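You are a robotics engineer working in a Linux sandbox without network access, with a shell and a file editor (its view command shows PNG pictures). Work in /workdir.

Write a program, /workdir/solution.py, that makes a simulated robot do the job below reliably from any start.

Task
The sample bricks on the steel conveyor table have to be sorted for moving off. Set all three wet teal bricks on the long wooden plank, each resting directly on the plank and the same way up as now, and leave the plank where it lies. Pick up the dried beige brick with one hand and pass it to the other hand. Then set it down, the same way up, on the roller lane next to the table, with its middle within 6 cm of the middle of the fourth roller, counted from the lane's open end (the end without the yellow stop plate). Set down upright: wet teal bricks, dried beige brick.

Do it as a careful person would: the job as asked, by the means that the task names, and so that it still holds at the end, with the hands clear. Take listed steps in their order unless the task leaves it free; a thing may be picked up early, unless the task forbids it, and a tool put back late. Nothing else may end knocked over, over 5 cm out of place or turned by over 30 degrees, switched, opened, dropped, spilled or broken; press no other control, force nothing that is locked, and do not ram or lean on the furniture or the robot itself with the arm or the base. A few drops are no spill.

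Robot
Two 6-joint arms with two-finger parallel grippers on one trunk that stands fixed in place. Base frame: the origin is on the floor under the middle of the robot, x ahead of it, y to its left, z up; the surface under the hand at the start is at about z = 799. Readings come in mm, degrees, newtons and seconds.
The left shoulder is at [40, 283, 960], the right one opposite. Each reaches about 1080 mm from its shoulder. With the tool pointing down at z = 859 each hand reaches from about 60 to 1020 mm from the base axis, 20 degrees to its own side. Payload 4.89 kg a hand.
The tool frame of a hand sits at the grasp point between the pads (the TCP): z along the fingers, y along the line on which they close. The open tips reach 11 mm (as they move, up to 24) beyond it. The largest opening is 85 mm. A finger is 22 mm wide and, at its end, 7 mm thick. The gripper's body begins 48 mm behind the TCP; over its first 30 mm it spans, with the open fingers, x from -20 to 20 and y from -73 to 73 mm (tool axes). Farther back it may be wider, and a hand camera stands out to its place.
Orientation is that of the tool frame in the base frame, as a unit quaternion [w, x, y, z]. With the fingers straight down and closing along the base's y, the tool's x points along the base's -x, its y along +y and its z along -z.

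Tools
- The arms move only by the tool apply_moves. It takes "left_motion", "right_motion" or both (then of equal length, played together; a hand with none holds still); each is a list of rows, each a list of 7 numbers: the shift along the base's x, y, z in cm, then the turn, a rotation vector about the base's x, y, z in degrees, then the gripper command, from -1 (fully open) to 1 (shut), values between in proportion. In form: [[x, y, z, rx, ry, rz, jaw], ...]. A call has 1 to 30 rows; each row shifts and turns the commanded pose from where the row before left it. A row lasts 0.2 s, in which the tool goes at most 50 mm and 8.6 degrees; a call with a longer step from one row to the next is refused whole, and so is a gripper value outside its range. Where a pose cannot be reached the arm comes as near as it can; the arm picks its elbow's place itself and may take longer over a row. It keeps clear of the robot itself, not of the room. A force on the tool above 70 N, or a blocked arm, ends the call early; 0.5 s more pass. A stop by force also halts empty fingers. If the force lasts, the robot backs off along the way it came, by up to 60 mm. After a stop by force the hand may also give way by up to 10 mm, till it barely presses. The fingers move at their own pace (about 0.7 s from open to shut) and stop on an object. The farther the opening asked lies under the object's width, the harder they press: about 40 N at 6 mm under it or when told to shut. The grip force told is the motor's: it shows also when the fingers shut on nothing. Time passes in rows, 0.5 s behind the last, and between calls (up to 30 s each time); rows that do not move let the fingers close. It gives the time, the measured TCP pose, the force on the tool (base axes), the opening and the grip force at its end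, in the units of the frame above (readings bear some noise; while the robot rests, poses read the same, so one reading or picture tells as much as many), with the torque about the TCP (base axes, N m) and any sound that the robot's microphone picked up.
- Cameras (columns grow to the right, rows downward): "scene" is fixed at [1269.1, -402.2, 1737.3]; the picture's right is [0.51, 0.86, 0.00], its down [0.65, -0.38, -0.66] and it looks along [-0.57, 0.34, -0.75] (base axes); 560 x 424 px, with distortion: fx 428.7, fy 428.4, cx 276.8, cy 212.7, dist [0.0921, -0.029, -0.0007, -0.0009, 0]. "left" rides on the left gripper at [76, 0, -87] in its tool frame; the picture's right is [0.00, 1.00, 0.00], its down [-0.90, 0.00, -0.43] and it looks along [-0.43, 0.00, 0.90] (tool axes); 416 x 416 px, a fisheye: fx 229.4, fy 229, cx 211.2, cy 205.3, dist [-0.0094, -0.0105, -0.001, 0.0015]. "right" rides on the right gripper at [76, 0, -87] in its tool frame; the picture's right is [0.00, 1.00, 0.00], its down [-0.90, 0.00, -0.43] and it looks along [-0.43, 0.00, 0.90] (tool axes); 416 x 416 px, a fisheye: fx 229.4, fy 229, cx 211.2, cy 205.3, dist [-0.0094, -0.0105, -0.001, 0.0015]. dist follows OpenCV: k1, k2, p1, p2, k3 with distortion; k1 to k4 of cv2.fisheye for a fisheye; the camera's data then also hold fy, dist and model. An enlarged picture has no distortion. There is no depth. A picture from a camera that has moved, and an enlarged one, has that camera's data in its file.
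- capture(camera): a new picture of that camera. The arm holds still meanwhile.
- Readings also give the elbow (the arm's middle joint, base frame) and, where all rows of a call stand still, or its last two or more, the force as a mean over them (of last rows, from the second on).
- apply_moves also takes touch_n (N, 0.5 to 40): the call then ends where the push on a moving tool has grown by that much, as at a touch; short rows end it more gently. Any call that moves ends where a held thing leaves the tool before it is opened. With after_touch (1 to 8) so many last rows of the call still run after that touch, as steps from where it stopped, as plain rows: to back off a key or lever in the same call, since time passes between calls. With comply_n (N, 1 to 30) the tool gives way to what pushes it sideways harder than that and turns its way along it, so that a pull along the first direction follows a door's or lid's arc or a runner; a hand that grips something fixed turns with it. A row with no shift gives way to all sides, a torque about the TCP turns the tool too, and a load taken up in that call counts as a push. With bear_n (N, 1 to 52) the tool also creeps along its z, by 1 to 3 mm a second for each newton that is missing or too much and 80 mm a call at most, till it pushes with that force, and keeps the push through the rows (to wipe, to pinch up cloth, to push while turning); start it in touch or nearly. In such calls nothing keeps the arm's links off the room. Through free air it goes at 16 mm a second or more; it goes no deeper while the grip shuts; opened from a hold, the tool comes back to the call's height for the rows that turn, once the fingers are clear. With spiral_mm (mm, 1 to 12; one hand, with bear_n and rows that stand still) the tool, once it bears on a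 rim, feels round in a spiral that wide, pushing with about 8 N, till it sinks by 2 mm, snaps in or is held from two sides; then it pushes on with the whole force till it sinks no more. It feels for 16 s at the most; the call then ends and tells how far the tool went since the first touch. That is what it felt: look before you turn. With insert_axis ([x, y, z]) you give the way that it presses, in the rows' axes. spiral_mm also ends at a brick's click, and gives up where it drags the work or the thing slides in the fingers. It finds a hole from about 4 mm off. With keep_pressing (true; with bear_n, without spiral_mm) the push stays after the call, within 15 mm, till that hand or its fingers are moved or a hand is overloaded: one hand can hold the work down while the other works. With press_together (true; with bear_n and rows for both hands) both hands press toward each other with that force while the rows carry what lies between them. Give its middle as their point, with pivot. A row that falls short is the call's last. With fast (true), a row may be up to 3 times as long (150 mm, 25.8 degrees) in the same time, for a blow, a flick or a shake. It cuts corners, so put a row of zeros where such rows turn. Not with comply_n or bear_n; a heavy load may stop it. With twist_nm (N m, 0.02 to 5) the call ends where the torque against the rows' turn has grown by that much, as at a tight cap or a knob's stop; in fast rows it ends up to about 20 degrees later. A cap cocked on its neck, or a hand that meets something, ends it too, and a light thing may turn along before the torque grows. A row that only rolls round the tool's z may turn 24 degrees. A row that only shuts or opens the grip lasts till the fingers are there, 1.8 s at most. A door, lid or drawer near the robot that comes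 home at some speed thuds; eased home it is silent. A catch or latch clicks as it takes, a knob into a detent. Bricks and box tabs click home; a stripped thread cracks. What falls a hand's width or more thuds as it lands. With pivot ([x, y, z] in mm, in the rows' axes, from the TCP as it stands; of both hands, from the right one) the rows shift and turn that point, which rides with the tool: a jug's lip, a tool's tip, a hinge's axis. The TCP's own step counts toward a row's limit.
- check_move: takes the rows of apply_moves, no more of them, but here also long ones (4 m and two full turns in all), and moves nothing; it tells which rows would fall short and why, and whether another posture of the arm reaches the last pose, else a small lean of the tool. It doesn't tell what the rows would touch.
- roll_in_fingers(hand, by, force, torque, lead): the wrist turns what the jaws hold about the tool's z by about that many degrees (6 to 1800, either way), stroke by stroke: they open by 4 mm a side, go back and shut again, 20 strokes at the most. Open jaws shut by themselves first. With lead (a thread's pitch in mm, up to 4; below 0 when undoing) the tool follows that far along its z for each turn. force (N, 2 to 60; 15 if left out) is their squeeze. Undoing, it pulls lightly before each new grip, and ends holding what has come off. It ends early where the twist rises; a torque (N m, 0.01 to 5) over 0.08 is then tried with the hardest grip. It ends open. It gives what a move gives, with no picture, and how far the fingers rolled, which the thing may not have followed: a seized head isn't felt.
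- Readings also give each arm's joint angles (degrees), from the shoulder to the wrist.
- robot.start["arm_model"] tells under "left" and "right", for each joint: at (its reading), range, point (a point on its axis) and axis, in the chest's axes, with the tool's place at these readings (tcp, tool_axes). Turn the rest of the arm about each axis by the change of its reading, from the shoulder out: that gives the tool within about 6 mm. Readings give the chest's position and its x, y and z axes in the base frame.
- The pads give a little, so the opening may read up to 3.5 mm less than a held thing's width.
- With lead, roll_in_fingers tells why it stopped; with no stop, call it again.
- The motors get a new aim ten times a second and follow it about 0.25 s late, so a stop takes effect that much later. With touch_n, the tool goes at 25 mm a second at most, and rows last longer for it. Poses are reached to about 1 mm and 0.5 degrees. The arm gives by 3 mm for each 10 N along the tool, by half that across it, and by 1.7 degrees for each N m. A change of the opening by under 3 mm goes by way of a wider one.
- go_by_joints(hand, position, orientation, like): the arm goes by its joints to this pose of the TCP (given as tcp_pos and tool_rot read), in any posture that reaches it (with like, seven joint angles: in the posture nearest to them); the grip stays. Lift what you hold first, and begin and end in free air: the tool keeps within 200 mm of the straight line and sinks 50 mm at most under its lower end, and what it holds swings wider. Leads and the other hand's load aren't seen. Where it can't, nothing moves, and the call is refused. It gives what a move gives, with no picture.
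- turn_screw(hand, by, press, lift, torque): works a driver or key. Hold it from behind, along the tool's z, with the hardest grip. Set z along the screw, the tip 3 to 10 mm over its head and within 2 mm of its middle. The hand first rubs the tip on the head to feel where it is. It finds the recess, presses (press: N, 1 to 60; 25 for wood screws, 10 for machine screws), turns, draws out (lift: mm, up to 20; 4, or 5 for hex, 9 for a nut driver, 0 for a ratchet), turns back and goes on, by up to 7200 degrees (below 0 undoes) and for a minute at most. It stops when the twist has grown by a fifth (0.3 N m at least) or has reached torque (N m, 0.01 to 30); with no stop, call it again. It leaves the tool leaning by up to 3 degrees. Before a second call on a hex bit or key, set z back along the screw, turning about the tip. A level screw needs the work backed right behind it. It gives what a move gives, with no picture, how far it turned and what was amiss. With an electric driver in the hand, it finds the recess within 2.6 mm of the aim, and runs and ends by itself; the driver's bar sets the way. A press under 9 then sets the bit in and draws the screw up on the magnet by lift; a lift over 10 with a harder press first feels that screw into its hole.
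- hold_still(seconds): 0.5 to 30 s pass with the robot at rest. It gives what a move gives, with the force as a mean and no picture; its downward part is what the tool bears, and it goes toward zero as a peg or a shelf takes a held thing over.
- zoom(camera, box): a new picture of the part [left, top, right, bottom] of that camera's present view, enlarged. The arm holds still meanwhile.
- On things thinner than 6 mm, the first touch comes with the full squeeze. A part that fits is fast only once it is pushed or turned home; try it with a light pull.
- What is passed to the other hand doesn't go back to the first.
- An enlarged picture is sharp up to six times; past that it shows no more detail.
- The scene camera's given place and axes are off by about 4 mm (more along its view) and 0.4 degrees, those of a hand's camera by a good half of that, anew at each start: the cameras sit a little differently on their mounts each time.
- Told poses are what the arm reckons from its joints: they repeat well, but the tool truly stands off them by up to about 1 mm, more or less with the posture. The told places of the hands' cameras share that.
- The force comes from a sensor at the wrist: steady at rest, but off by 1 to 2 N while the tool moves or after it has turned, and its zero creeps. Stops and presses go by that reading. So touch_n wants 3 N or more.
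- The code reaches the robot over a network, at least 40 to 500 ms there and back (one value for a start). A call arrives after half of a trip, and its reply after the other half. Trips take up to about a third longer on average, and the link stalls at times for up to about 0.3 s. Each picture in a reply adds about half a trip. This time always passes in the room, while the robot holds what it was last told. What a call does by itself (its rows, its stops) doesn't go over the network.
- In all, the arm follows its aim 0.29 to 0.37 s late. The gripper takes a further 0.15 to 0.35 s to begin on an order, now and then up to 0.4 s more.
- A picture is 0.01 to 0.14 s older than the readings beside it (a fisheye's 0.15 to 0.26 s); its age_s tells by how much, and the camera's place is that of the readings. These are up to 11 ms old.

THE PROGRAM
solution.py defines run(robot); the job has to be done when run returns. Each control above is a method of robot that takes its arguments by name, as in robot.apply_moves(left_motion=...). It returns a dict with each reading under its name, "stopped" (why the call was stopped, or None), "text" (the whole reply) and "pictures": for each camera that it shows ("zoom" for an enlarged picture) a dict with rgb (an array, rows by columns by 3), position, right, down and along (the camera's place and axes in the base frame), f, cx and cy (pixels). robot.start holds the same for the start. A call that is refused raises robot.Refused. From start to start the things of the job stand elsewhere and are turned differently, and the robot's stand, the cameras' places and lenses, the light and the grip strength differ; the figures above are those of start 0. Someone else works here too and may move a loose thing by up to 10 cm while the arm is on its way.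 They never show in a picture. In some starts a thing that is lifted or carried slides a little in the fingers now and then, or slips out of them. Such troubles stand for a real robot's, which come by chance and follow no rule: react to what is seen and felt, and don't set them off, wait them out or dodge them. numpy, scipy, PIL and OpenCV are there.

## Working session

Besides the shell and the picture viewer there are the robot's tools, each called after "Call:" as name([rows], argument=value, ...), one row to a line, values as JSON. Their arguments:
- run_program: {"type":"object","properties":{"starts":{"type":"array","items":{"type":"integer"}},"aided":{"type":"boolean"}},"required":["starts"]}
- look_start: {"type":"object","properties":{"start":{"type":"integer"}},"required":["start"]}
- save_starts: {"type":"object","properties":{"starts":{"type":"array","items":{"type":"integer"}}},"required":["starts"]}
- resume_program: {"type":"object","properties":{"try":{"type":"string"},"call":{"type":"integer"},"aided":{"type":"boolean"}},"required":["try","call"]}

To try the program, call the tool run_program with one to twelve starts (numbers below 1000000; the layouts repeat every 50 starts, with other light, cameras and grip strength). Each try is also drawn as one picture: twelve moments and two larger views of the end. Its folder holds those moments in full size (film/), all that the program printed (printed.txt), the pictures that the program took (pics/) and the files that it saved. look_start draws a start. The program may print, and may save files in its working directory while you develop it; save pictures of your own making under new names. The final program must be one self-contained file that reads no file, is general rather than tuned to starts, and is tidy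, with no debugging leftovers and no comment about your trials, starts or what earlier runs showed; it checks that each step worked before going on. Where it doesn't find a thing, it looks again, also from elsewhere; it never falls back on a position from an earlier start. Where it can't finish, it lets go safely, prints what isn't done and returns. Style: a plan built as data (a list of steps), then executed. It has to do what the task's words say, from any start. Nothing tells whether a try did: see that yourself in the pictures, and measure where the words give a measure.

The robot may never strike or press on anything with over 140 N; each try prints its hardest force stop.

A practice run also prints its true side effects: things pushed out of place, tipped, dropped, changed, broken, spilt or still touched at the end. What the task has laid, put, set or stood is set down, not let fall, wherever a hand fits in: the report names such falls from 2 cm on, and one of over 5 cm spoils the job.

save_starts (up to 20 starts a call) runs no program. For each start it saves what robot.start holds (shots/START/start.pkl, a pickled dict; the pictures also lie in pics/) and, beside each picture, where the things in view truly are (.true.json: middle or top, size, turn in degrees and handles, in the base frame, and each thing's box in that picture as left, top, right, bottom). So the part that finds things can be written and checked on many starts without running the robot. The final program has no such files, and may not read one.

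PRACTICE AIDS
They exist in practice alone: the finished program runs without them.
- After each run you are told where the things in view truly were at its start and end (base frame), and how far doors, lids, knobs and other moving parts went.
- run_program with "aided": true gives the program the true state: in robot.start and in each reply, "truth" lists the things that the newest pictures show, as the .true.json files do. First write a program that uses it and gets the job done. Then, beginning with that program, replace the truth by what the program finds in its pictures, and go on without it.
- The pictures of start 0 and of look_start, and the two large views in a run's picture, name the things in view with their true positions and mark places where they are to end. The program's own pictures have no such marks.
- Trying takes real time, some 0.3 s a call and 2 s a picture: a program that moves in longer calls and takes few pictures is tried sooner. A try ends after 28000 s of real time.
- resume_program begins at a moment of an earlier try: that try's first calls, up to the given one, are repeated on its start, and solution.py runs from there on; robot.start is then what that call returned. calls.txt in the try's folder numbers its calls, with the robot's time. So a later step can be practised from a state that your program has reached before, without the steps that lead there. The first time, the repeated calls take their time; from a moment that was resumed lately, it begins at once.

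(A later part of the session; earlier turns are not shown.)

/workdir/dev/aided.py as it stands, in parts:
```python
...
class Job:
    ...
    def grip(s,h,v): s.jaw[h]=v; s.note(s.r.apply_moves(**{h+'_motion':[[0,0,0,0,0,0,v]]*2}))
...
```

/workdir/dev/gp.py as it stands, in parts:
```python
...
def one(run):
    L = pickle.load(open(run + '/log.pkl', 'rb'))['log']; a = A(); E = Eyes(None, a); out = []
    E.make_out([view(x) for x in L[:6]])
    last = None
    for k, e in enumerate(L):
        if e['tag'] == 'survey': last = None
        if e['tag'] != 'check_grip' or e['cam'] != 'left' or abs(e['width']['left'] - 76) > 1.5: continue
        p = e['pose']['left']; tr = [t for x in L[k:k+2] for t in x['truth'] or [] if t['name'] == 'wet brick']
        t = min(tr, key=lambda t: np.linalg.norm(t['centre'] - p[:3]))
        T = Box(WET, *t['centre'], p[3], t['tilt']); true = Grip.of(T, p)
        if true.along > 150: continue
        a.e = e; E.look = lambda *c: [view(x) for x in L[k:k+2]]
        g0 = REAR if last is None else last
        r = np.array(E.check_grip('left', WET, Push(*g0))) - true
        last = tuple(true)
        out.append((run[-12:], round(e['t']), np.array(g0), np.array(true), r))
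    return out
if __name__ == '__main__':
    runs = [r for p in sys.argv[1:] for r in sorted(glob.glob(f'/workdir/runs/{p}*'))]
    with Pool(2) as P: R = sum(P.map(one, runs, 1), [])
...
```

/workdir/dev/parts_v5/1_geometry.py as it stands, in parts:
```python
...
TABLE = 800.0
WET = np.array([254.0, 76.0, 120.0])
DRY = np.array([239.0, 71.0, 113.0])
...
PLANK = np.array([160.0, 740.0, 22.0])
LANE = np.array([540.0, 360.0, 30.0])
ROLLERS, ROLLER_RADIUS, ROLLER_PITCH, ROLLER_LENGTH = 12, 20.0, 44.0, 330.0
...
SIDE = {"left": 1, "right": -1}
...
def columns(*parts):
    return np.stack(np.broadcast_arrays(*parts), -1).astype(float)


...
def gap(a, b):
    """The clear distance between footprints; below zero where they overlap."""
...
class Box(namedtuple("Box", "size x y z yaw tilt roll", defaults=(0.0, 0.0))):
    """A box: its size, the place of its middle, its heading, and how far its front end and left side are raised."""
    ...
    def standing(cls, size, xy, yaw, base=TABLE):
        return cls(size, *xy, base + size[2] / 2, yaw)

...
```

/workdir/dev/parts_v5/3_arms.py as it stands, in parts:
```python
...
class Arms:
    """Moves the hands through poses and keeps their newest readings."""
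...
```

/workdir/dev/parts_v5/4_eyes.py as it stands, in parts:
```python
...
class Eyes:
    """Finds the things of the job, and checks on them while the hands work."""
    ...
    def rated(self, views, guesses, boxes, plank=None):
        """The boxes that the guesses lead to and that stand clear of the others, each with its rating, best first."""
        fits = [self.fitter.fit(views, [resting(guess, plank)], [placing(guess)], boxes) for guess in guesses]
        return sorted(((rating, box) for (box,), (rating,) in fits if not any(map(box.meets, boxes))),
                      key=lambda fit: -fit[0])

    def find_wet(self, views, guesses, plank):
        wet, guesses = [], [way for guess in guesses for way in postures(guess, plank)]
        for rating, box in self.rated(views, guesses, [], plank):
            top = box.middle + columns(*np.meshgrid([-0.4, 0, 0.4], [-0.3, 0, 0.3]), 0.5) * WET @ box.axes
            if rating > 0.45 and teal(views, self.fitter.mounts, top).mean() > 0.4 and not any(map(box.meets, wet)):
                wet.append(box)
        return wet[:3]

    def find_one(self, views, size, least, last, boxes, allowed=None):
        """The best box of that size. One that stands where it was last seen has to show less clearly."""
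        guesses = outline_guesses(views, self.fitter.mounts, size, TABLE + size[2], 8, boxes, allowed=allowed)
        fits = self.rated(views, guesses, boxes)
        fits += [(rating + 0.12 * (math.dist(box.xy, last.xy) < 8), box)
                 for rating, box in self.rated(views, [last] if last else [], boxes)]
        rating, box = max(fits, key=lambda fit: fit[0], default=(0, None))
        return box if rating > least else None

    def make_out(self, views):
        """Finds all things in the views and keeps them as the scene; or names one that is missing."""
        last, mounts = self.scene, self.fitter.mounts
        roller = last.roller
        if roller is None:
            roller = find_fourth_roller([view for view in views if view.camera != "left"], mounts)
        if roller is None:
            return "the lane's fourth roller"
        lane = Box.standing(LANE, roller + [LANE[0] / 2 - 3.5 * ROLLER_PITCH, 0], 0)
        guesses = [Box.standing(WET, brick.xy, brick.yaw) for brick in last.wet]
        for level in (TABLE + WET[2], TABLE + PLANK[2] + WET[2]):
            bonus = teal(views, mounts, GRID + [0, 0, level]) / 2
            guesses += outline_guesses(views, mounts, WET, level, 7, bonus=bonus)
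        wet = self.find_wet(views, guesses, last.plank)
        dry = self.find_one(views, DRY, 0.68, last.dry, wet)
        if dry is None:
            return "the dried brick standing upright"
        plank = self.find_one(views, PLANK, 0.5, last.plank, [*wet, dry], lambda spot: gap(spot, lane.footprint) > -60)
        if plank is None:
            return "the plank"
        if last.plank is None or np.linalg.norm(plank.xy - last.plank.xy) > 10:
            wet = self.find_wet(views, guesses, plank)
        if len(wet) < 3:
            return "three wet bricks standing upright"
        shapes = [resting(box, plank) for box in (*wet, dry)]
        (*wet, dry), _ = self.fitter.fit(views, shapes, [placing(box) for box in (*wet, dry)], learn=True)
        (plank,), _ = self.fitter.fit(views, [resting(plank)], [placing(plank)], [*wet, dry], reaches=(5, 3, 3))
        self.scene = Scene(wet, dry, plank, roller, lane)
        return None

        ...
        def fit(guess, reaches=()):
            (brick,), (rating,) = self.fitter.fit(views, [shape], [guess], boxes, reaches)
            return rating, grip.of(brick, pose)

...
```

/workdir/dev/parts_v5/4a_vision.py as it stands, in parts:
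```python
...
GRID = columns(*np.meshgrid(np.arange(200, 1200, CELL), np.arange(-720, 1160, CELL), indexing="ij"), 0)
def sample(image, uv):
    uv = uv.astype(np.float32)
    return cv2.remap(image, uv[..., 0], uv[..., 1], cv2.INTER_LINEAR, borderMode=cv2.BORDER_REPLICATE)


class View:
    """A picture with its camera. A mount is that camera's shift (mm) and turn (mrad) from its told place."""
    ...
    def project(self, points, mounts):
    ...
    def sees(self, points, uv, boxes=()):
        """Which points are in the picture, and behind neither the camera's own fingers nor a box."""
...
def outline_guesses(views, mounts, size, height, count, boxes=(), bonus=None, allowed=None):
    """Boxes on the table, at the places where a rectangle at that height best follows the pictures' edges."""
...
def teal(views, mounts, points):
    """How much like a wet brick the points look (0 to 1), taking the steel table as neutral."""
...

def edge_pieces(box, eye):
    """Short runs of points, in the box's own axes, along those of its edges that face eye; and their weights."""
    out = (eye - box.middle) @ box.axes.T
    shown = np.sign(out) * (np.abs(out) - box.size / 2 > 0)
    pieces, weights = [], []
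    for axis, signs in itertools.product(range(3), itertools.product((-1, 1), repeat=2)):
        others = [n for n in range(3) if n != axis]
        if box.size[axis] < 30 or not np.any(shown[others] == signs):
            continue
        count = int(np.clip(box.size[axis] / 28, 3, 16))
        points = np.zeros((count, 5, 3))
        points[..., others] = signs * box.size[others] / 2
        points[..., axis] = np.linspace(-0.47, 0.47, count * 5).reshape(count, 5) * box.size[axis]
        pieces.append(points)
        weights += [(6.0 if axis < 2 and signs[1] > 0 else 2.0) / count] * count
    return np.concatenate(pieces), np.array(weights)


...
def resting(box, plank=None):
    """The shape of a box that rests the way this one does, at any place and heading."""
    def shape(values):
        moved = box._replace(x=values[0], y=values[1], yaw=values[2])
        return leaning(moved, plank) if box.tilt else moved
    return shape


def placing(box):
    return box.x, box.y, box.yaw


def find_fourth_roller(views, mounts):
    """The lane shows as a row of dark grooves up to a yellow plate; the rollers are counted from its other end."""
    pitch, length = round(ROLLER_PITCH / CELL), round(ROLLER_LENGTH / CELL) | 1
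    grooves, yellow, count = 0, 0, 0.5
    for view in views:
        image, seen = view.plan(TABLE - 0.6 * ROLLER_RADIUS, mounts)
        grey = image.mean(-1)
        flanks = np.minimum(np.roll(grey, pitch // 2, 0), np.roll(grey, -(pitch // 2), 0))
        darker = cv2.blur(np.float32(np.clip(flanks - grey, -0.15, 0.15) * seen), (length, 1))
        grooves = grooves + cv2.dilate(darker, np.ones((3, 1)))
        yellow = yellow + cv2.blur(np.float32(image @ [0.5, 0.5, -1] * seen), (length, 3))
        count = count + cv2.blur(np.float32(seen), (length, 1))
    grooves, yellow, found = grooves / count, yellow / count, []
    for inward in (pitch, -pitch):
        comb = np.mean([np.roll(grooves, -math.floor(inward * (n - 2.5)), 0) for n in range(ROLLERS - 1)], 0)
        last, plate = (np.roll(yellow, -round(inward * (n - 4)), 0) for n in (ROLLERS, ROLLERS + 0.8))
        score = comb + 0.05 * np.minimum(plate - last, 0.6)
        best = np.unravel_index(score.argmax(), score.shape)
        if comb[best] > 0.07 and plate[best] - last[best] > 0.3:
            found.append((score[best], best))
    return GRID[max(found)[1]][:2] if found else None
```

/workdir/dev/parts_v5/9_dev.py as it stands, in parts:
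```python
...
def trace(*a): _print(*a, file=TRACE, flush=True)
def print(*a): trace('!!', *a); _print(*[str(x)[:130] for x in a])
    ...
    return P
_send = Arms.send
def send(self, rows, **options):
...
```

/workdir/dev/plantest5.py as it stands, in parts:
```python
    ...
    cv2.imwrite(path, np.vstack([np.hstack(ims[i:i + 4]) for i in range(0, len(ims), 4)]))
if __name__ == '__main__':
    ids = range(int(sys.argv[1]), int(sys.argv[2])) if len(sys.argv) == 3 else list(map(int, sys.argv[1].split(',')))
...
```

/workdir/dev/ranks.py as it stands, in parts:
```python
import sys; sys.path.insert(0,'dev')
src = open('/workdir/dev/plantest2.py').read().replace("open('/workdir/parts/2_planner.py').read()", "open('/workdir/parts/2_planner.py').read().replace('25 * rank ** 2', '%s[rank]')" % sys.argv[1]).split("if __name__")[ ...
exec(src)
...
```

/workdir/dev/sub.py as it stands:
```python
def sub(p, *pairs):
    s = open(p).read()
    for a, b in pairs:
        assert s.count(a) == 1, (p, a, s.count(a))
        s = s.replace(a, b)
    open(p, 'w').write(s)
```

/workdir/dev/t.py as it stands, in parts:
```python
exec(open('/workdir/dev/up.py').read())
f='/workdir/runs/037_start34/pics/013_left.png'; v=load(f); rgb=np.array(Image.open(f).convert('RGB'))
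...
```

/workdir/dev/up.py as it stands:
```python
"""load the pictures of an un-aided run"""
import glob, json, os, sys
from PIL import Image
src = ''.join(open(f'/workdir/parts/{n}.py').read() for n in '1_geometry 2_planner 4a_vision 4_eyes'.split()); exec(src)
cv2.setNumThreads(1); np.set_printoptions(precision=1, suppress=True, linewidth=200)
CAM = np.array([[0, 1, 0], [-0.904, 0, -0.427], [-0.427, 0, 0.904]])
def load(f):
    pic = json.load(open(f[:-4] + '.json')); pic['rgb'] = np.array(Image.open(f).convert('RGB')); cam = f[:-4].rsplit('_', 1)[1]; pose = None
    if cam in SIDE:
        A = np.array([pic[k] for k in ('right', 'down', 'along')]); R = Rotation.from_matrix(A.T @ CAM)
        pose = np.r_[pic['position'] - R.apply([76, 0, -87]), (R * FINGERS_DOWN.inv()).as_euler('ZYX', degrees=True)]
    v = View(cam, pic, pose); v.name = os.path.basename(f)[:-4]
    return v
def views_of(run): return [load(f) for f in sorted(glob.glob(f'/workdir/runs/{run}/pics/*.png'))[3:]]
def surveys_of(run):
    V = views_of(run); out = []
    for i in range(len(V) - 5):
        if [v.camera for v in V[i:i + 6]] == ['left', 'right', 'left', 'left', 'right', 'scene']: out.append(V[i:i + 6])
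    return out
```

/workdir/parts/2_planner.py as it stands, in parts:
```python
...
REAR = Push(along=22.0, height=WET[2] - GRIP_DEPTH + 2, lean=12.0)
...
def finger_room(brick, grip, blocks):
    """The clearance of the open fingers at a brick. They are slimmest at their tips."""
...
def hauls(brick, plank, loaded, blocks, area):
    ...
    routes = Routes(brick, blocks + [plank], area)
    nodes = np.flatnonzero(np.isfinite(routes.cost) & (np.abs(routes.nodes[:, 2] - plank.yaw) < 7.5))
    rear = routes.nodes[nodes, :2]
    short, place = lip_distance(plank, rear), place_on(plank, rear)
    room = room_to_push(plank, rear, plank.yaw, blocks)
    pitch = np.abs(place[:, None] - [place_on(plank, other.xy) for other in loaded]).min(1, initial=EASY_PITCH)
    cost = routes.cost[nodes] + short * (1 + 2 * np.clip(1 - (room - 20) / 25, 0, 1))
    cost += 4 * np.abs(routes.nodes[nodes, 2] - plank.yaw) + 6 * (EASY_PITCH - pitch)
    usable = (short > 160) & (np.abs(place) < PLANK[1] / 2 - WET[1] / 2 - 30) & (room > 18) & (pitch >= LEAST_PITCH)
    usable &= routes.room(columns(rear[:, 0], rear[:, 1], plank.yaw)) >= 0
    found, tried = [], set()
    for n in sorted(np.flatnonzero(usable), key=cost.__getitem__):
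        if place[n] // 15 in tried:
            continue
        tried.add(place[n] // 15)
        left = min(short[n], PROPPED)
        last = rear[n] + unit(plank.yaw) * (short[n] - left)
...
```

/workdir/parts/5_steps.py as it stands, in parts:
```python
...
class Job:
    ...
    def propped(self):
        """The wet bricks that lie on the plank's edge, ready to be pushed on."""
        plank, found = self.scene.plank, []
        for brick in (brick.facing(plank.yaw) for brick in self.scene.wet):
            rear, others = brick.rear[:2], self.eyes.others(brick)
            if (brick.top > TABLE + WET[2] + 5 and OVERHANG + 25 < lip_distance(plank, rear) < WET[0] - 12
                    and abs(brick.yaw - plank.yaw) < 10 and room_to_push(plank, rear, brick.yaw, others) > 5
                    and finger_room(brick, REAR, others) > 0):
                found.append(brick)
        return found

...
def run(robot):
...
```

```bash
cd /workdir; python3 - <<'P'
import sys; sys.path.insert(0,'dev')
from sub import sub
sub('parts/2_planner.py', ("(room > 18) & (pitch", "(room > 24) & (pitch"))
sub('parts/5_steps.py', ("finger_room(brick, REAR, others) > 0", "finger_room(brick, REAR, others) > -1"))
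P
cat > dev/dr.py <<'P'
"""rank and margins of the dried brick"""
exec(open('/workdir/dev/up.py').read())
import pickle
from multiprocessing import Pool
def view(e): return View(e['cam'], e['pic'], e['pose'][e['cam']] if e['cam'] in SIDE else None)
def logged(run):
    L = pickle.load(open(run + '/log.pkl', 'rb'))['log']; buf = []
    for e in L:
        if e['tag'] == 'survey':
            buf.append(e)
            if e['cam'] == 'scene':
                if len(buf) == 6: yield [view(x) for x in buf], [t for e in buf[::-1] for t in e['truth'] or []]
                buf = []
UN = {30: (648,799,-72), 31: (491,454,172), 32: (539,724,-16), 33: (587,782,97), 34: (608,881,-65), 35: (681,566,-155)}
def one(run):
    if os.path.exists(run + '/log.pkl'):
        S = list(logged(run))
        if not S: return []
        cases = []
        for V, tr in (S[0], S[-1]):
            T = [t for t in tr if 'dried' in t['name']]
            if T and not T[0].get('tilt'): cases.append((V, Box.standing(DRY, T[0]['centre'][:2], T[0]['yaw'])))
    else:
        t = UN[int(run.split('start')[1])]; cases = [(surveys_of(os.path.basename(run))[0], Box.standing(DRY, t[:2], t[2]))]
    out = []
    for views, T in cases:
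        E = Eyes(None, None); mounts = E.fitter.mounts
        roller = find_fourth_roller([v for v in views if v.camera != 'left'], mounts)
        if roller is None: out.append((run[-12:], 'no roller')); continue
        lane = Box.standing(LANE, roller + [LANE[0] / 2 - 3.5 * ROLLER_PITCH, 0], 0)
        guesses = []
        for level in (TABLE + WET[2], TABLE + PLANK[2] + WET[2]):
            guesses += outline_guesses(views, mounts, WET, level, 7, bonus=teal(views, mounts, GRID + [0, 0, level]) / 2)
        wet = E.find_wet(views, guesses, None); res = []
        for on in (False, True):
            allowed = lambda s: np.all([gap(s, b.footprint) > -20 for b in wet], 0) & ((gap(s, lane.footprint) < -40) == on)
            g = outline_guesses(views, mounts, DRY, TABLE + DRY[2], 12, wet, allowed=allowed)
            fits = [E.fitter.fit(views, [resting(b)], [placing(b)], wet) for b in g]
            true = [(n, round(r, 2)) for n, ((b,), (r,)) in enumerate(fits) if math.dist(b.xy, T.xy) < 8]
            false = max([round(r, 2) for (b,), (r,) in fits if math.dist(b.xy, T.xy) >= 8 and not any(map(b.meets, wet))], default=0)
            res.append((true[0] if true else None, false))
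        out.append((run[-12:], len(wet), T.xy, res))
    return out
if __name__ == '__main__':
    runs = [r for p in sys.argv[1:] for r in sorted(glob.glob(f'/workdir/runs/{p}*'))]
    with Pool(2) as P:
        for R in P.imap(one, runs):
            for r in R: print(str(r).replace('np.float64', '').replace('array', ''))
P
time OMP_NUM_THREADS=1 python3 dev/dr.py 027 029 033 034 036 037
```

```text
('/027_start55', 3, ([678., 717.]), [((0, (0.89)), (0.42)), (None, (0.58))])
('/027_start55', 3, ([ 661., -332.]), [(None, (0.5)), ((0, (0.82)), (0.58))])
('/027_start56', 3, ([637., 899.]), [((0, (0.88)), (0.43)), (None, (0.59))])
('/027_start56', 3, ([ 603., -326.]), [(None, (0.43)), ((0, (0.89)), (0.61))])
('/027_start68', 3, ([639., 883.]), [((0, (0.76)), (0.53)), (None, (0.6))])
('/027_start68', 3, ([ 612., -328.]), [(None, (0.44)), ((0, (0.88)), (0.58))])
('/027_start69', 3, ([588., 632.]), [((0, (0.87)), (0.56)), (None, (0.6))])
('/027_start69', 3, ([ 611., -317.]), [(None, (0.6)), ((0, (0.85)), (0.6))])
('/027_start70', 3, ([547., 710.]), [((0, (0.85)), (0.66)), (None, (0.58))])
('/027_start70', 3, ([ 611., -329.]), [(None, (0.64)), ((0, (0.87)), (0.57))])
('/027_start71', 3, ([605., 600.]), [((0, (0.88)), (0.49)), (None, (0.63))])
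('/027_start71', 2, ([ 611., -382.]), [(None, (0.43)), ((0, (0.87)), (0.61))])
('/027_start73', 3, ([729., 786.]), [((0, (0.88)), (0.49)), (None, (0.66))])
('/027_start73', 3, ([ 663., -276.]), [(None, (0.52)), ((0, (0.86)), (0.69))])
('/027_start74', 3, ([570., 637.]), [((0, (0.88)), (0.52)), (None, (0.59))])
('/027_start74', 3, ([ 616., -329.]), [(None, (0.56)), ((0, (0.81)), (0.55))])
('/027_start75', 3, ([491., 494.]), [((0, (0.84)), (0.44)), (None, (0.55))])
('/027_start76', 3, ([682., 673.]), [((0, (0.88)), (0.46)), (None, (0.6))])
('/027_start76', 3, ([ 607., -380.]), [(None, (0.46)), ((0, (0.85)), (0.58))])
('/027_start77', 3, ([614., 450.]), [((0, (0.87)), (0.51)), (None, (0.53))])
('/027_start77', 3, ([ 611., -379.]), [(None, (0.52)), ((0, (0.81)), (0.56))])
('/027_start78', 3, ([507., 448.]), [((0, (0.86)), (0.47)), (None, (0.53))])
('/027_start78', 3, ([ 561., -381.]), [(None, (0.46)), ((0, (0.85)), (0.56))])
('029_start102', 3, ([624., 696.]), [((0, (0.84)), (0.5)), (None, (0.54))])
('029_start102', 3, ([ 614., -332.]), [(None, (0.52)), ((0, (0.85)), (0.56))])
('029_start105', 3, ([678., 717.]), [((0, (0.87)), (0.58)), (None, (0.61))])
('029_start105', 3, ([678., 717.]), [((0, (0.88)), (0.6)), (None, (0.59))])
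('029_start107', 3, ([658., 643.]), [((0, (0.83)), (0.5)), (None, (0.54))])
('029_start107', 3, ([ 656., -386.]), [(None, (0.5)), ((0, (0.79)), (0.58))])
('029_start108', 3, ([691., 755.]), [((0, (0.89)), (0.61)), (None, (0.56))])
('029_start108', 3, ([ 610., -377.]), [(None, (0.57)), ((0, (0.87)), (0.54))])
('029_start109', 3, ([763., 596.]), [((0, (0.82)), (0.51)), (None, (0.63))])
('029_start109', 3, ([ 662., -328.]), [(None, (0.6)), ((0, (0.86)), (0.61))])
('029_start110', 3, ([545., 727.]), [((0, (0.9)), (0.47)), (None, (0.55))])
('029_start110', 3, ([ 561., -328.]), [(None, (0.51)), ((0, (0.89)), (0.57))])
('029_start111', 3, ([580., 721.]), [((0, (0.86)), (0.47)), (None, (0.59))])
('029_start111', 3, ([ 606., -329.]), [(None, (0.43)), ((0, (0.89)), (0.59))])
('029_start123', 3, ([729., 786.]), [((0, (0.88)), (0.58)), (None, (0.58))])
('029_start123', 3, ([ 655., -277.]), [(None, (0.56)), ((0, (0.86)), (0.62))])
('/029_start50', 3, ([528., 605.]), [((0, (0.86)), (0.53)), (None, (0.57))])
('/029_start50', 3, ([ 560., -368.]), [(None, (0.55)), ((0, (0.85)), (0.58))])
('/029_start52', 3, ([624., 696.]), [((0, (0.87)), (0.5)), (None, (0.6))])
('/029_start52', 3, ([ 612., -318.]), [(None, (0.45)), ((0, (0.87)), (0.62))])
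('/029_start72', 3, ([601., 823.]), [((0, (0.85)), (0.49)), (None, (0.57))])
('/029_start72', 3, ([ 609., -333.]), [(None, (0.56)), ((0, (0.85)), (0.6))])
('/029_start79', 3, ([586., 721.]), [((0, (0.83)), (0.59)), (None, (0.54))])
('/029_start79', 3, ([ 553., -380.]), [(None, (0.59)), ((0, (0.88)), (0.53))])
('033_start100', 3, ([528., 605.]), [((0, (0.88)), (0.56)), (None, (0.51))])
('033_start100', 3, ([ 562., -384.]), [(None, (0.54)), ((0, (0.82)), (0.57))])
('033_start103', 3, ([648., 738.]), [((0, (0.86)), (0.5)), (None, (0.56))])
('033_start103', 3, ([ 665., -320.]), [(None, (0.52)), ((0, (0.85)), (0.55))])
('033_start114', 3, ([525., 835.]), [((0, (0.83)), (0.66)), (None, (0.6))])
('033_start114', 3, ([ 564., -328.]), [(None, (0.62)), ((0, (0.89)), (0.51))])
('033_start122', 3, ([601., 823.]), [((0, (0.87)), (0.53)), (None, (0.57))])
('033_start122', 3, ([ 606., -329.]), [(None, (0.51)), ((0, (0.84)), (0.54))])
('033_start125', 3, ([491., 494.]), [((0, (0.83)), (0.52)), (None, (0.58))])
('033_start125', 3, ([ 562., -383.]), [(None, (0.54)), ((0, (0.77)), (0.57))])
('033_start152', 3, ([624., 696.]), [((0, (0.86)), (0.52)), (None, (0.59))])
('033_start152', 2, ([624., 696.]), [((0, (0.86)), (0.51)), (None, (0.64))])
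('033_start157', 3, ([658., 643.]), [((0, (0.82)), (0.52)), (None, (0.59))])
('033_start157', 2, ([ 656., -373.]), [(None, (0.46)), ((0, (0.81)), (0.68))])
('033_start159', 3, ([763., 596.]), [((0, (0.77)), (0.51)), (None, (0.66))])
('033_start159', 3, ([ 654., -333.]), [(None, (0.6)), ((0, (0.85)), (0.66))])
('034_start103', 3, ([648., 738.]), [((0, (0.85)), (0.5)), (None, (0.54))])
('034_start103', 3, ([ 658., -318.]), [(None, (0.54)), ((0, (0.83)), (0.57))])
('034_start105', 3, ([678., 717.]), [((0, (0.88)), (0.59)), (None, (0.6))])
('034_start105', 3, ([555., 604.]), [((0, (0.88)), (0.57)), (None, (0.57))])
('034_start113', 3, ([596., 528.]), [((0, (0.85)), (0.52)), (None, (0.74))])
('034_start113', 3, ([ 659., -328.]), [(None, (0.46)), ((0, (0.82)), (0.65))])
('034_start117', 3, ([566., 599.]), [((0, (0.84)), (0.52)), (None, (0.55))])
('034_start117', 3, ([ 556., -328.]), [(None, (0.54)), ((0, (0.87)), (0.56))])
('034_start120', 3, ([547., 710.]), [((0, (0.85)), (0.53)), (None, (0.62))])
('034_start120', 3, ([ 604., -319.]), [(None, (0.61)), ((0, (0.86)), (0.62))])
('034_start121', 3, ([605., 600.]), [((0, (0.84)), (0.44)), (None, (0.59))])
('034_start121', 3, ([ 608., -370.]), [(None, (0.58)), ((0, (0.89)), (0.55))])
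('034_start129', 3, ([586., 721.]), [((0, (0.9)), (0.45)), (None, (0.59))])
('034_start129', 3, ([ 550., -384.]), [(None, (0.47)), ((0, (0.87)), (0.53))])
('034_start152', 3, ([624., 696.]), [((0, (0.87)), (0.53)), (None, (0.61))])
('034_start152', 3, ([541., 602.]), [((0, (0.88)), (0.53)), (None, (0.59))])
('036_start105', 3, ([678., 717.]), [((0, (0.87)), (0.59)), (None, (0.61))])
('036_start105', 3, ([ 653., -320.]), [(None, (0.59)), ((0, (0.83)), (0.56))])
('036_start152', 3, ([624., 696.]), [((0, (0.86)), (0.53)), (None, (0.61))])
('036_start152', 3, ([ 617., -319.]), [(None, (0.49)), ((0, (0.83)), (0.59))])
('036_start161', 3, ([580., 721.]), [((0, (0.84)), (0.57)), (None, (0.54))])
('036_start161', 3, ([ 606., -328.]), [(None, (0.61)), ((0, (0.79)), (0.54))])
('036_start173', 3, ([729., 786.]), [((0, (0.89)), (0.5)), (None, (0.64))])
('036_start173', 3, ([ 663., -275.]), [(None, (0.56)), ((0, (0.87)), (0.65))])
('036_start177', 3, ([614., 450.]), [((0, (0.89)), (0.51)), (None, (0.59))])
('036_start177', 3, ([ 608., -383.]), [(None, (0.55)), ((0, (0.83)), (0.56))])
('036_start209', 3, ([763., 596.]), [((0, (0.78)), (0.51)), (None, (0.56))])
('036_start209', 3, ([ 651., -329.]), [(None, (0.54)), ((0, (0.71)), (0.54))])
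('/037_start30', 3, ([648, 799]), [((0, (0.86)), (0.5)), (None, (0.57))])
('/037_start31', 3, ([491, 454]), [((0, (0.81)), (0.6)), (None, (0.55))])
('/037_start32', 3, ([539, 724]), [((0, (0.85)), (0.57)), (None, (0.57))])
('/037_start33', 3, ([587, 782]), [((0, (0.89)), (0.55)), (None, (0.56))])
('/037_start34', 3, ([608, 881]), [((0, (0.75)), (0.6)), (None, (0.64))])
('/037_start35', 3, ([681, 566]), [((0, (0.86)), (0.5)), (None, (0.61))])
real	2m35.982s
user	4m54.945s
sys	0m3.568s
```

```bash
cd /workdir; cat > dev/dr2.py <<'P'
src2 = open('/workdir/dev/dr.py').read(); exec(src2[:src2.index('def one')])
def mottle(views, mounts, box, boxes):
    top = box.middle + columns(*np.meshgrid(np.linspace(-0.42, 0.42, 24), np.linspace(-0.3, 0.3, 7)), 0.5) * box.size @ box.axes
    out = []
    for view in views:
        uv = view.project(top, mounts); seen = view.sees(top, uv, boxes)
        if seen.mean() > 0.6: out.append(sample(view.colour, uv)[seen].std(0).mean())
    return np.median(out) if out else 1
def one(run):
    if os.path.exists(run + '/log.pkl'):
        S = list(logged(run)); cases = []
        for V, tr in (S[0], S[-1]) if S else ():
            T = [t for t in tr if 'dried' in t['name']]
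            if T and not T[0].get('tilt'): cases.append((V, Box.standing(DRY, T[0]['centre'][:2], T[0]['yaw'])))
    else:
        t = UN[int(run.split('start')[1])]; cases = [(surveys_of(os.path.basename(run))[0], Box.standing(DRY, t[:2], t[2]))]
    out = []
    for views, T in cases:
        E = Eyes(None, None); mounts = E.fitter.mounts
        roller = find_fourth_roller([v for v in views if v.camera != 'left'], mounts)
        lane = Box.standing(LANE, roller + [LANE[0] / 2 - 3.5 * ROLLER_PITCH, 0], 0)
        guesses = []
        for level in (TABLE + WET[2], TABLE + PLANK[2] + WET[2]):
            guesses += outline_guesses(views, mounts, WET, level, 7, bonus=teal(views, mounts, GRID + [0, 0, level]) / 2)
        wet = E.find_wet(views, guesses, None)
        if len(wet) < 3: continue
        for on in (False, True):
            allowed = lambda s: np.all([gap(s, b.footprint) > -20 for b in wet], 0) & ((gap(s, lane.footprint) < -40) == on)
            g = outline_guesses(views, mounts, DRY, TABLE + DRY[2], 6, wet, allowed=allowed)
            for r, b in E.rated(views, g, wet): out.append((run[-12:], on, math.dist(b.xy, T.xy), r, mottle(views, mounts, b, wet), b.x, b.y))
    return out
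if __name__ == '__main__':
    runs = [r for p in sys.argv[1:] for r in sorted(glob.glob(f'/workdir/runs/{p}*'))]
    with Pool(2) as P: R = sum(P.map(one, runs, 1), [])
    pickle.dump(R, open('/tmp/dr2.pkl', 'wb'))
    np.set_printoptions(precision=3)
    A = np.array([r[1:] for r in R], float); T = A[:, 1] < 8
    print('true', np.percentile(A[T, 2], [0, 5, 50]), np.percentile(A[T, 3], [0, 50, 95, 100]))
    for on in (0, 1):
        F = ~T & (A[:, 0] == on); print('false', on, np.percentile(A[F, 2], [50, 95, 100]), np.percentile(A[F, 3], [0, 5, 25, 50]))
    for k in (1, 1.5, 2):
        S = A[:, 2] - k * A[:, 3]; print(k, np.sort(S[T])[:5], np.sort(S[~T])[-8:], A[~T][np.argsort(S[~T])[-3:]])
P
time OMP_NUM_THREADS=1 python3 dev/dr2.py 027 029 033 034 036 037
```

```text
true [0.453 0.758 0.856] [0.011 0.02  0.036 0.127]
false 0 [0.431 0.56  0.635] [0.012 0.047 0.125 0.224]
false 1 [0.506 0.596 0.693] [0.114 0.154 0.192 0.227]
1 [0.326 0.393 0.656 0.698 0.731] [0.447 0.454 0.459 0.463 0.469 0.478 0.49  0.574] [[  0.    671.551   0.516   0.037 340.176 261.415]
 [  0.    492.455   0.525   0.035 343.918 261.369]
 [  0.     27.184   0.596   0.022 594.28  904.468]]
1.5 [0.262 0.359 0.61  0.689 0.718] [0.42  0.437 0.439 0.446 0.452 0.46  0.472 0.563] [[  0.    671.551   0.516   0.037 340.176 261.415]
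 [  0.    492.455   0.525   0.035 343.918 261.369]
 [  0.     27.184   0.596   0.022 594.28  904.468]]
2 [0.199 0.325 0.564 0.681 0.704] [0.393 0.415 0.42  0.433 0.435 0.441 0.455 0.551] [[  0.    671.551   0.516   0.037 340.176 261.415]
 [  0.    492.455   0.525   0.035 343.918 261.369]
 [  0.     27.184   0.596   0.022 594.28  904.468]]
real	1m59.334s
user	3m50.712s
sys	0m2.172s
```

```bash
cd /workdir; python3 - <<'P'
import sys; sys.path.insert(0,'dev')
from sub import sub
s=open('parts/4_eyes.py').read()
a=s.index('    def find_one('); b=s.index('    def make_out(')
s=s[:a]+'''    def candidates(self, views, size, last, boxes, *areas):
        """Rated boxes of a size from each of the areas. One that stands where it was last seen gets a lead."""
        fits = [(rating + 0.12 * (math.dist(box.xy, last.xy) < 8), box)
                for rating, box in self.rated(views, [last] if last else [], boxes)]
        for area in areas:
            guesses = outline_guesses(views, self.fitter.mounts, size, TABLE + size[2], 6, boxes, allowed=area)
            fits += self.rated(views, guesses, boxes)
        return fits

    def find_dry(self, views, wet, lane):
        """The dried brick has a plain top. The lane is searched apart, as its rollers give many guesses."""
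        def on_lane(spot):
            return gap(spot, lane.footprint) < -40

        def on_table(spot):
            return ~on_lane(spot) & np.all([gap(spot, brick.footprint) > -20 for brick in wet], 0)

        fits = self.candidates(views, DRY, self.scene.dry, wet, on_table, on_lane)
        return best_of([(rating - mottle(views, self.fitter.mounts, box, wet), box) for rating, box in fits], 0.6)

    def find_plank(self, views, bricks, lane):
        fits = self.candidates(views, PLANK, self.scene.plank, bricks, lambda spot: gap(spot, lane.footprint) > -60)
        return best_of(fits, 0.5)

'''+s[b:]
open('parts/4_eyes.py','w').write(s)
sub('parts/4_eyes.py', ("self.find_one(views, DRY, 0.68, last.dry, wet)", "self.find_dry(views, wet, lane)"),
 ("self.find_one(views, PLANK, 0.5, last.plank, [*wet, dry], lambda spot: gap(spot, lane.footprint) > -60)", "self.find_plank(views, [*wet, dry], lane)"),
 ("""            top = box.middle + columns(*np.meshgrid([-0.4, 0, 0.4], [-0.3, 0, 0.3]), 0.5) * WET @ box.axes
            if rating > 0.45 and teal(views, self.fitter.mounts, top).mean() > 0.4 and not any(map(box.meets, wet)):
""", """            is_teal = teal(views, self.fitter.mounts, top_points(box)).mean() > 0.4
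            if rating > 0.45 and is_teal and not any(map(box.meets, wet)):
"""))
sub('parts/4a_vision.py', ('''def edge_pieces(box, eye):''', '''def top_points(box):
    spread = np.meshgrid(np.linspace(-0.42, 0.42, 24), np.linspace(-0.3, 0.3, 7))
    return box.middle + columns(*spread, 0.5) * box.size @ box.axes


def mottle(views, mounts, box, boxes):
    """How much the colour varies over a box's top."""
    points, spreads = top_points(box), []
    for view in views:
        uv = view.project(points, mounts)
        seen = view.sees(points, uv, boxes)
        if seen.mean() > 0.6:
            spreads.append(sample(view.colour, uv)[seen].std(0).mean())
    return np.median(spreads or [1])


def edge_pieces(box, eye):'''),
('''def find_fourth_roller(''', '''def best_of(fits, least):
    rating, box = max(fits, key=lambda fit: fit[0], default=(0, None))
    return box if rating > least else None


def find_fourth_roller('''))
P
cat > dev/dr3.py <<'P'
"""margins of the wet bricks and the plank in first surveys"""
src2 = open('/workdir/dev/dr.py').read(); exec(src2[:src2.index('def one')])
def one(run):
    if os.path.exists(run + '/log.pkl'):
        S = list(logged(run))
        if not S: return None
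        views, tr = S[0]
    else: views = surveys_of(os.path.basename(run))[0]; tr = None
    E = Eyes(None, None); m = E.make_out(views); s = E.scene
    if m: return run[-12:], m
    err = max(min(np.linalg.norm(b.middle - t['centre']) for t in tr) for b in (*s.wet, s.dry, s.plank)) if tr else -1
    E = Eyes(None, None); mounts = E.fitter.mounts
    g = outline_guesses(views, mounts, WET, TABLE + WET[2], 14, bonus=teal(views, mounts, GRID + [0, 0, TABLE + WET[2]]) / 2)
    fits = [E.fitter.fit(views, [resting(b)], [placing(b)], []) for b in g]
    fits = [(n, r, teal(views, mounts, top_points(b)).mean(), min(range(3), key=lambda k: math.dist(s.wet[k].xy, b.xy)), min(math.dist(w.xy, b.xy) for w in s.wet), b) for n, ((b,), (r,)) in enumerate(fits)]
    true = [next((f for f in fits if f[3] == k and f[4] < 6), (99, 0, 0)) for k in range(3)]
    false = max([f[1] for f in fits if f[4] >= 6 and f[2] > 0.4], default=0)
    g = outline_guesses(views, mounts, PLANK, TABLE + PLANK[2], 8, [*s.wet, s.dry], allowed=lambda spot: gap(spot, s.lane.footprint) > -60)
    pf = [(n, r, math.dist(b.xy, s.plank.xy)) for n, ((b,), (r,)) in enumerate(E.fitter.fit(views, [resting(b)], [placing(b)], [*s.wet, s.dry]) for b in g)]
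    pt = next((f for f in pf if f[2] < 8), (99, 0)); pfalse = max([(f[1], f[2]) for f in pf if f[2] >= 8], default=(0, 0))
    return f"{run[-12:]} e{err:.0f} wet rank {max(f[0] for f in true)} r {min(f[1] for f in true):.2f} teal {min(f[2] for f in true):.2f} false {false:.2f} | plank rank {pt[0]} r {pt[1]:.2f} false {pfalse[0]:.2f} at {pfalse[1]:.0f}"
if __name__ == '__main__':
    runs = [r for p in sys.argv[1:] for r in sorted(glob.glob(f'/workdir/runs/{p}*'))]
    with Pool(2) as P:
        for r in P.imap(one, runs): print(r)
P
time OMP_NUM_THREADS=1 python3 dev/dr3.py 027 029 033 034 036 037
```

```text
multiprocessing.pool.RemoteTraceback: 
"""
Traceback (most recent call last):
  File "/workdir/dev/dr3.py", line 11, in one
    err = max(min(np.linalg.norm(b.middle - t['centre']) for t in tr) for b in (*s.wet, s.dry, s.plank)) if tr else -1
          ~~~^^^^^^^^^^^^^^^^^^^^^^^^^^^^^^^^^^^^^^^^^^^^^^^^^^^^^^^^^^^^^^^^^^^^^^^^^^^^^^^^^^^^^^^^^^^
  File "/workdir/dev/dr3.py", line 11, in <genexpr>
    err = max(min(np.linalg.norm(b.middle - t['centre']) for t in tr) for b in (*s.wet, s.dry, s.plank)) if tr else -1
              ~~~^^^^^^^^^^^^^^^^^^^^^^^^^^^^^^^^^^^^^^^^^^^^^^^^^^^^
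  File "/workdir/dev/dr3.py", line 11, in <genexpr>
    err = max(min(np.linalg.norm(b.middle - t['centre']) for t in tr) for b in (*s.wet, s.dry, s.plank)) if tr else -1
                                            ~^^^^^^^^^^
KeyError: 'centre'
"""

The above exception was the direct cause of the following exception:

Traceback (most recent call last):
  File "/workdir/dev/dr3.py", line 25, in <module>
    for r in P.imap(one, runs): print(r)
             ~~~~~~^^^^^^^^^^^
KeyError: 'centre'

real	0m4.603s
user	0m8.611s
sys	0m0.163s
```

```bash
cd /workdir; sed -i "s/for t in tr) for b in/for t in tr if 'centre' in t) for b in/" dev/dr3.py; time OMP_NUM_THREADS=1 python3 dev/dr3.py 027 029 033 034 036 037
```

```text
/027_start55 e2 wet rank 2 r 0.87 teal 0.87 false 0.51 | plank rank 0 r 0.73 false 0.55 at 198
/027_start56 e2 wet rank 2 r 0.88 teal 0.91 false 0.57 | plank rank 0 r 0.68 false 0.56 at 438
/027_start68 e3 wet rank 2 r 0.67 teal 0.91 false 0.51 | plank rank 0 r 0.72 false 0.51 at 263
/027_start69 e2 wet rank 2 r 0.77 teal 0.91 false 0.48 | plank rank 0 r 0.74 false 0.62 at 208
/027_start70 e2 wet rank 2 r 0.76 teal 0.91 false 0.50 | plank rank 0 r 0.63 false 0.52 at 93
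/027_start71 e3 wet rank 2 r 0.84 teal 0.91 false 0.52 | plank rank 0 r 0.71 false 0.60 at 250
/027_start73 e3 wet rank 2 r 0.84 teal 0.90 false 0.52 | plank rank 0 r 0.68 false 0.52 at 86
/027_start74 e2 wet rank 2 r 0.83 teal 0.63 false 0.57 | plank rank 0 r 0.71 false 0.65 at 164
/027_start75 e2 wet rank 2 r 0.82 teal 0.57 false 0.49 | plank rank 0 r 0.73 false 0.45 at 20
/027_start76 e3 wet rank 2 r 0.86 teal 0.90 false 0.52 | plank rank 0 r 0.73 false 0.59 at 83
/027_start77 e2 wet rank 3 r 0.82 teal 0.60 false 0.52 | plank rank 0 r 0.68 false 0.53 at 41
/027_start78 e2 wet rank 2 r 0.87 teal 0.53 false 0.56 | plank rank 0 r 0.65 false 0.48 at 17
029_start102 e3 wet rank 2 r 0.84 teal 0.91 false 0.49 | plank rank 0 r 0.73 false 0.61 at 263
029_start105 e2 wet rank 2 r 0.84 teal 0.90 false 0.54 | plank rank 0 r 0.69 false 0.53 at 84
029_start107 e3 wet rank 2 r 0.80 teal 0.91 false 0.53 | plank rank 0 r 0.71 false 0.52 at 248
029_start108 e2 wet rank 2 r 0.81 teal 0.91 false 0.55 | plank rank 0 r 0.74 false 0.61 at 87
029_start109 e2 wet rank 2 r 0.83 teal 0.90 false 0.51 | plank rank 0 r 0.69 false 0.61 at 82
029_start110 e3 wet rank 2 r 0.84 teal 0.82 false 0.52 | plank rank 0 r 0.68 false 0.50 at 97
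029_start111 e4 wet rank 2 r 0.84 teal 0.91 false 0.54 | plank rank 0 r 0.73 false 0.56 at 158
029_start123 e2 wet rank 2 r 0.86 teal 0.89 false 0.46 | plank rank 0 r 0.73 false 0.56 at 190
/029_start50 e2 wet rank 2 r 0.81 teal 0.80 false 0.50 | plank rank 0 r 0.64 false 0.55 at 89
/029_start52 e2 wet rank 2 r 0.87 teal 0.91 false 0.51 | plank rank 0 r 0.71 false 0.56 at 264
/029_start72 e2 wet rank 2 r 0.81 teal 0.91 false 0.61 | plank rank 0 r 0.70 false 0.49 at 169
/029_start79 e2 wet rank 2 r 0.84 teal 0.87 false 0.56 | plank rank 0 r 0.64 false 0.45 at 179
033_start100 e2 wet rank 2 r 0.83 teal 0.81 false 0.52 | plank rank 0 r 0.69 false 0.58 at 87
033_start103 e5 wet rank 2 r 0.79 teal 0.90 false 0.52 | plank rank 0 r 0.67 false 0.43 at 134
033_start114 e2 wet rank 2 r 0.84 teal 0.84 false 0.52 | plank rank 0 r 0.69 false 0.52 at 375
033_start122 e3 wet rank 2 r 0.78 teal 0.91 false 0.54 | plank rank 0 r 0.67 false 0.49 at 173
033_start125 e2 wet rank 2 r 0.75 teal 0.76 false 0.47 | plank rank 0 r 0.69 false 0.46 at 19
033_start152 e3 wet rank 2 r 0.81 teal 0.91 false 0.50 | plank rank 0 r 0.72 false 0.60 at 267
033_start157 e3 wet rank 2 r 0.84 teal 0.90 false 0.55 | plank rank 0 r 0.72 false 0.61 at 248
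033_start159 e2 wet rank 2 r 0.79 teal 0.91 false 0.51 | plank rank 0 r 0.72 false 0.54 at 94
034_start103 e3 wet rank 2 r 0.80 teal 0.91 false 0.51 | plank rank 0 r 0.67 false 0.44 at 135
034_start105 e2 wet rank 2 r 0.85 teal 0.90 false 0.55 | plank rank 0 r 0.69 false 0.53 at 83
034_start113 e2 wet rank 2 r 0.77 teal 0.91 false 0.49 | plank rank 0 r 0.63 false 0.56 at 42
034_start117 e4 wet rank 2 r 0.77 teal 0.54 false 0.48 | plank rank 0 r 0.67 false 0.49 at 156
034_start120 e2 wet rank 2 r 0.86 teal 0.85 false 0.54 | plank rank 0 r 0.72 false 0.59 at 185
034_start121 e1 wet rank 2 r 0.83 teal 0.91 false 0.38 | plank rank 0 r 0.70 false 0.60 at 249
034_start129 e1 wet rank 2 r 0.86 teal 0.90 false 0.59 | plank rank 0 r 0.70 false 0.56 at 396
034_start152 e3 wet rank 2 r 0.84 teal 0.91 false 0.53 | plank rank 0 r 0.72 false 0.60 at 265
036_start105 e2 wet rank 2 r 0.84 teal 0.90 false 0.53 | plank rank 0 r 0.69 false 0.53 at 83
036_start152 e3 wet rank 2 r 0.81 teal 0.91 false 0.52 | plank rank 0 r 0.72 false 0.61 at 265
036_start161 e3 wet rank 2 r 0.84 teal 0.91 false 0.47 | plank rank 0 r 0.73 false 0.56 at 163
036_start173 e3 wet rank 2 r 0.87 teal 0.90 false 0.50 | plank rank 0 r 0.70 false 0.55 at 95
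036_start177 e2 wet rank 2 r 0.85 teal 0.60 false 0.54 | plank rank 0 r 0.64 false 0.54 at 41
036_start209 e2 wet rank 2 r 0.68 teal 0.91 false 0.42 | plank rank 0 r 0.67 false 0.57 at 95
/037_start30 e-1 wet rank 2 r 0.86 teal 0.91 false 0.50 | plank rank 0 r 0.72 false 0.56 at 401
/037_start31 e-1 wet rank 2 r 0.80 teal 0.77 false 0.49 | plank rank 0 r 0.70 false 0.54 at 55
/037_start32 e-1 wet rank 2 r 0.87 teal 0.86 false 0.47 | plank rank 0 r 0.71 false 0.64 at 184
/037_start33 e-1 wet rank 2 r 0.87 teal 0.82 false 0.53 | plank rank 0 r 0.74 false 0.55 at 198
/037_start34 e-1 wet rank 2 r 0.77 teal 0.91 false 0.54 | plank rank 0 r 0.71 false 0.50 at 129
/037_start35 e-1 wet rank 2 r 0.84 teal 0.90 false 0.42 | plank rank 0 r 0.68 false 0.47 at 168
real	2m26.182s
user	4m46.198s
sys	0m2.445s
```

```bash
cd /workdir; cat > dev/dr4.py <<'P'
"""plank margins with mottle"""
src2 = open('/workdir/dev/dr.py').read(); exec(src2[:src2.index('def one')])
def one(run):
    if os.path.exists(run + '/log.pkl'): S = [v for v, tr in logged(run)]
    else: S = surveys_of(os.path.basename(run))
    E = Eyes(None, None); out = []
    for views in (S[0], S[-1]) if S else ():
        m = E.make_out(views); s = E.scene
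        if m: out.append((run[-12:], m)); continue
        mounts = E.fitter.mounts; B = [*s.wet, s.dry]
        g = outline_guesses(views, mounts, PLANK, TABLE + PLANK[2], 6, B, allowed=lambda spot: gap(spot, s.lane.footprint) > -60)
        pf = [(n, r, mottle(views, mounts, b, B), math.dist(b.xy, s.plank.xy)) for n, ((b,), (r,)) in enumerate(E.fitter.fit(views, [resting(b)], [placing(b)], B) for b in g)]
        pt = next((f for f in pf if f[3] < 8), (99, 0, 0)); F = [f for f in pf if f[3] >= 8]
        out.append(f"{run[-12:]} rank {pt[0]} r {pt[1]:.2f} m {pt[2]:.2f} margins " + ' '.join(f"{pt[1] - k * pt[2] - max(f[1] - k * f[2] for f in F):.2f}" for k in (0, 1)))
    return out
if __name__ == '__main__':
    runs = [r for p in sys.argv[1:] for r in sorted(glob.glob(f'/workdir/runs/{p}*'))]
    with Pool(2) as P:
        for r in P.imap(one, runs): print(*r, sep=' || ')
P
time OMP_NUM_THREADS=1 python3 dev/dr4.py 027 034 037
```

```text
/027_start55 rank 0 r 0.74 m 0.05 margins 0.24 0.26 || /027_start55 rank 0 r 0.71 m 1.00 margins 0.21 -0.52
/027_start56 rank 0 r 0.68 m 0.05 margins 0.25 0.23 || /027_start56 rank 0 r 0.71 m 1.00 margins 0.04 -0.63
/027_start68 rank 0 r 0.72 m 0.05 margins 0.21 0.26 || /027_start68 rank 0 r 0.71 m 1.00 margins 0.17 -0.61
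/027_start69 rank 0 r 0.74 m 0.05 margins 0.12 0.30 || /027_start69 rank 0 r 0.66 m 1.00 margins 0.13 -0.69
/027_start70 rank 0 r 0.69 m 0.05 margins 0.13 0.18 || /027_start70 rank 0 r 0.71 m 1.00 margins 0.23 -0.61
/027_start71 rank 0 r 0.70 m 0.05 margins 0.13 0.21 || /027_start71 rank 0 r 0.65 m 1.00 margins 0.11 -0.63
/027_start73 rank 0 r 0.72 m 0.05 margins 0.17 0.18 || /027_start73 rank 0 r 0.71 m 0.26 margins 0.18 0.10
/027_start74 rank 0 r 0.71 m 0.04 margins 0.07 0.27 || /027_start74 rank 0 r 0.68 m 1.00 margins 0.14 -0.67
/027_start75 rank 0 r 0.70 m 0.05 margins 0.27 0.37 || ('/027_start75', 'the dried brick standing upright')
/027_start76 rank 0 r 0.73 m 0.04 margins 0.12 0.12 || /027_start76 rank 1 r 0.69 m 0.12 margins 0.01 0.13
/027_start77 rank 0 r 0.68 m 0.04 margins 0.13 0.14 || /027_start77 rank 5 r 0.62 m 1.00 margins 0.09 -0.73
/027_start78 rank 0 r 0.69 m 0.05 margins 0.24 0.30 || /027_start78 rank 0 r 0.67 m 1.00 margins 0.18 -0.53
034_start103 rank 0 r 0.68 m 0.04 margins 0.17 0.23 || 034_start103 rank 1 r 0.71 m 1.00 margins 0.09 -0.77
034_start105 rank 0 r 0.72 m 0.05 margins 0.14 0.14 || 034_start105 rank 1 r 0.66 m 1.00 margins 0.16 -0.68
034_start113 rank 0 r 0.67 m 0.05 margins 0.11 0.11 || 034_start113 rank 0 r 0.62 m 1.00 margins 0.07 -0.47
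034_start117 rank 0 r 0.64 m 0.05 margins 0.23 0.30 || 034_start117 rank 0 r 0.58 m 1.00 margins 0.07 -0.63
034_start120 rank 0 r 0.68 m 0.05 margins 0.18 0.18 || 034_start120 rank 0 r 0.72 m 1.00 margins 0.23 -0.61
034_start121 rank 0 r 0.68 m 0.05 margins 0.11 0.29 || 034_start121 rank 0 r 0.65 m 1.00 margins 0.25 -0.45
034_start129 rank 0 r 0.70 m 0.06 margins 0.21 0.25 || 034_start129 rank 0 r 0.66 m 1.00 margins 0.05 -0.76
034_start152 rank 0 r 0.71 m 0.04 margins 0.15 0.19 || 034_start152 rank 0 r 0.68 m 0.17 margins 0.10 0.15
/037_start30 rank 0 r 0.75 m 0.05 margins 0.20 0.24 || /037_start30 rank 0 r 0.73 m 1.00 margins 0.16 -0.45
/037_start31 rank 0 r 0.69 m 0.06 margins 0.18 0.18 || /037_start31 rank 0 r 0.70 m 0.13 margins 0.13 0.16
/037_start32 rank 0 r 0.71 m 0.05 margins 0.14 0.20 || /037_start32 rank 99 r 0.00 m 0.00 margins -0.50 -0.34
/037_start33 rank 0 r 0.72 m 0.05 margins 0.17 0.31 || /037_start33 rank 0 r 0.64 m 1.00 margins 0.10 -0.70
/037_start34 rank 0 r 0.67 m 0.06 margins 0.20 0.21 || /037_start34 rank 0 r 0.69 m 0.05 margins 0.21 0.23
/037_start35 rank 0 r 0.69 m 0.04 margins 0.23 0.28 || /037_start35 rank 0 r 0.75 m 1.00 margins 0.21 -0.53
real	2m15.453s
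user	4m23.828s
sys	0m1.497s
```

```bash
cd /workdir; python3 - <<'P'
import sys; sys.path.insert(0,'dev')
from sub import sub
sub('parts/4_eyes.py', ("top_points(box)).mean() > 0.4", "top_points(box)).mean() > 0.25"))
sub('parts/4a_vision.py', ("if seen.mean() > 0.6:", "if seen.mean() > 0.4:"))
sub('parts/9_dev.py', ("_send = Arms.send", """_plan_parting = plan_parting
def plan_parting(*a):
    p = _plan_parting(*a)
    trace('   parting', p and f"c{p.cost:.0f} along {p.grip.along} {np.array(placing(p.brick))} > {np.array(placing(p.end))}")
    return p
_send = Arms.send"""))
P
sh dev/build.sh dev
```

```text
(no output)
```

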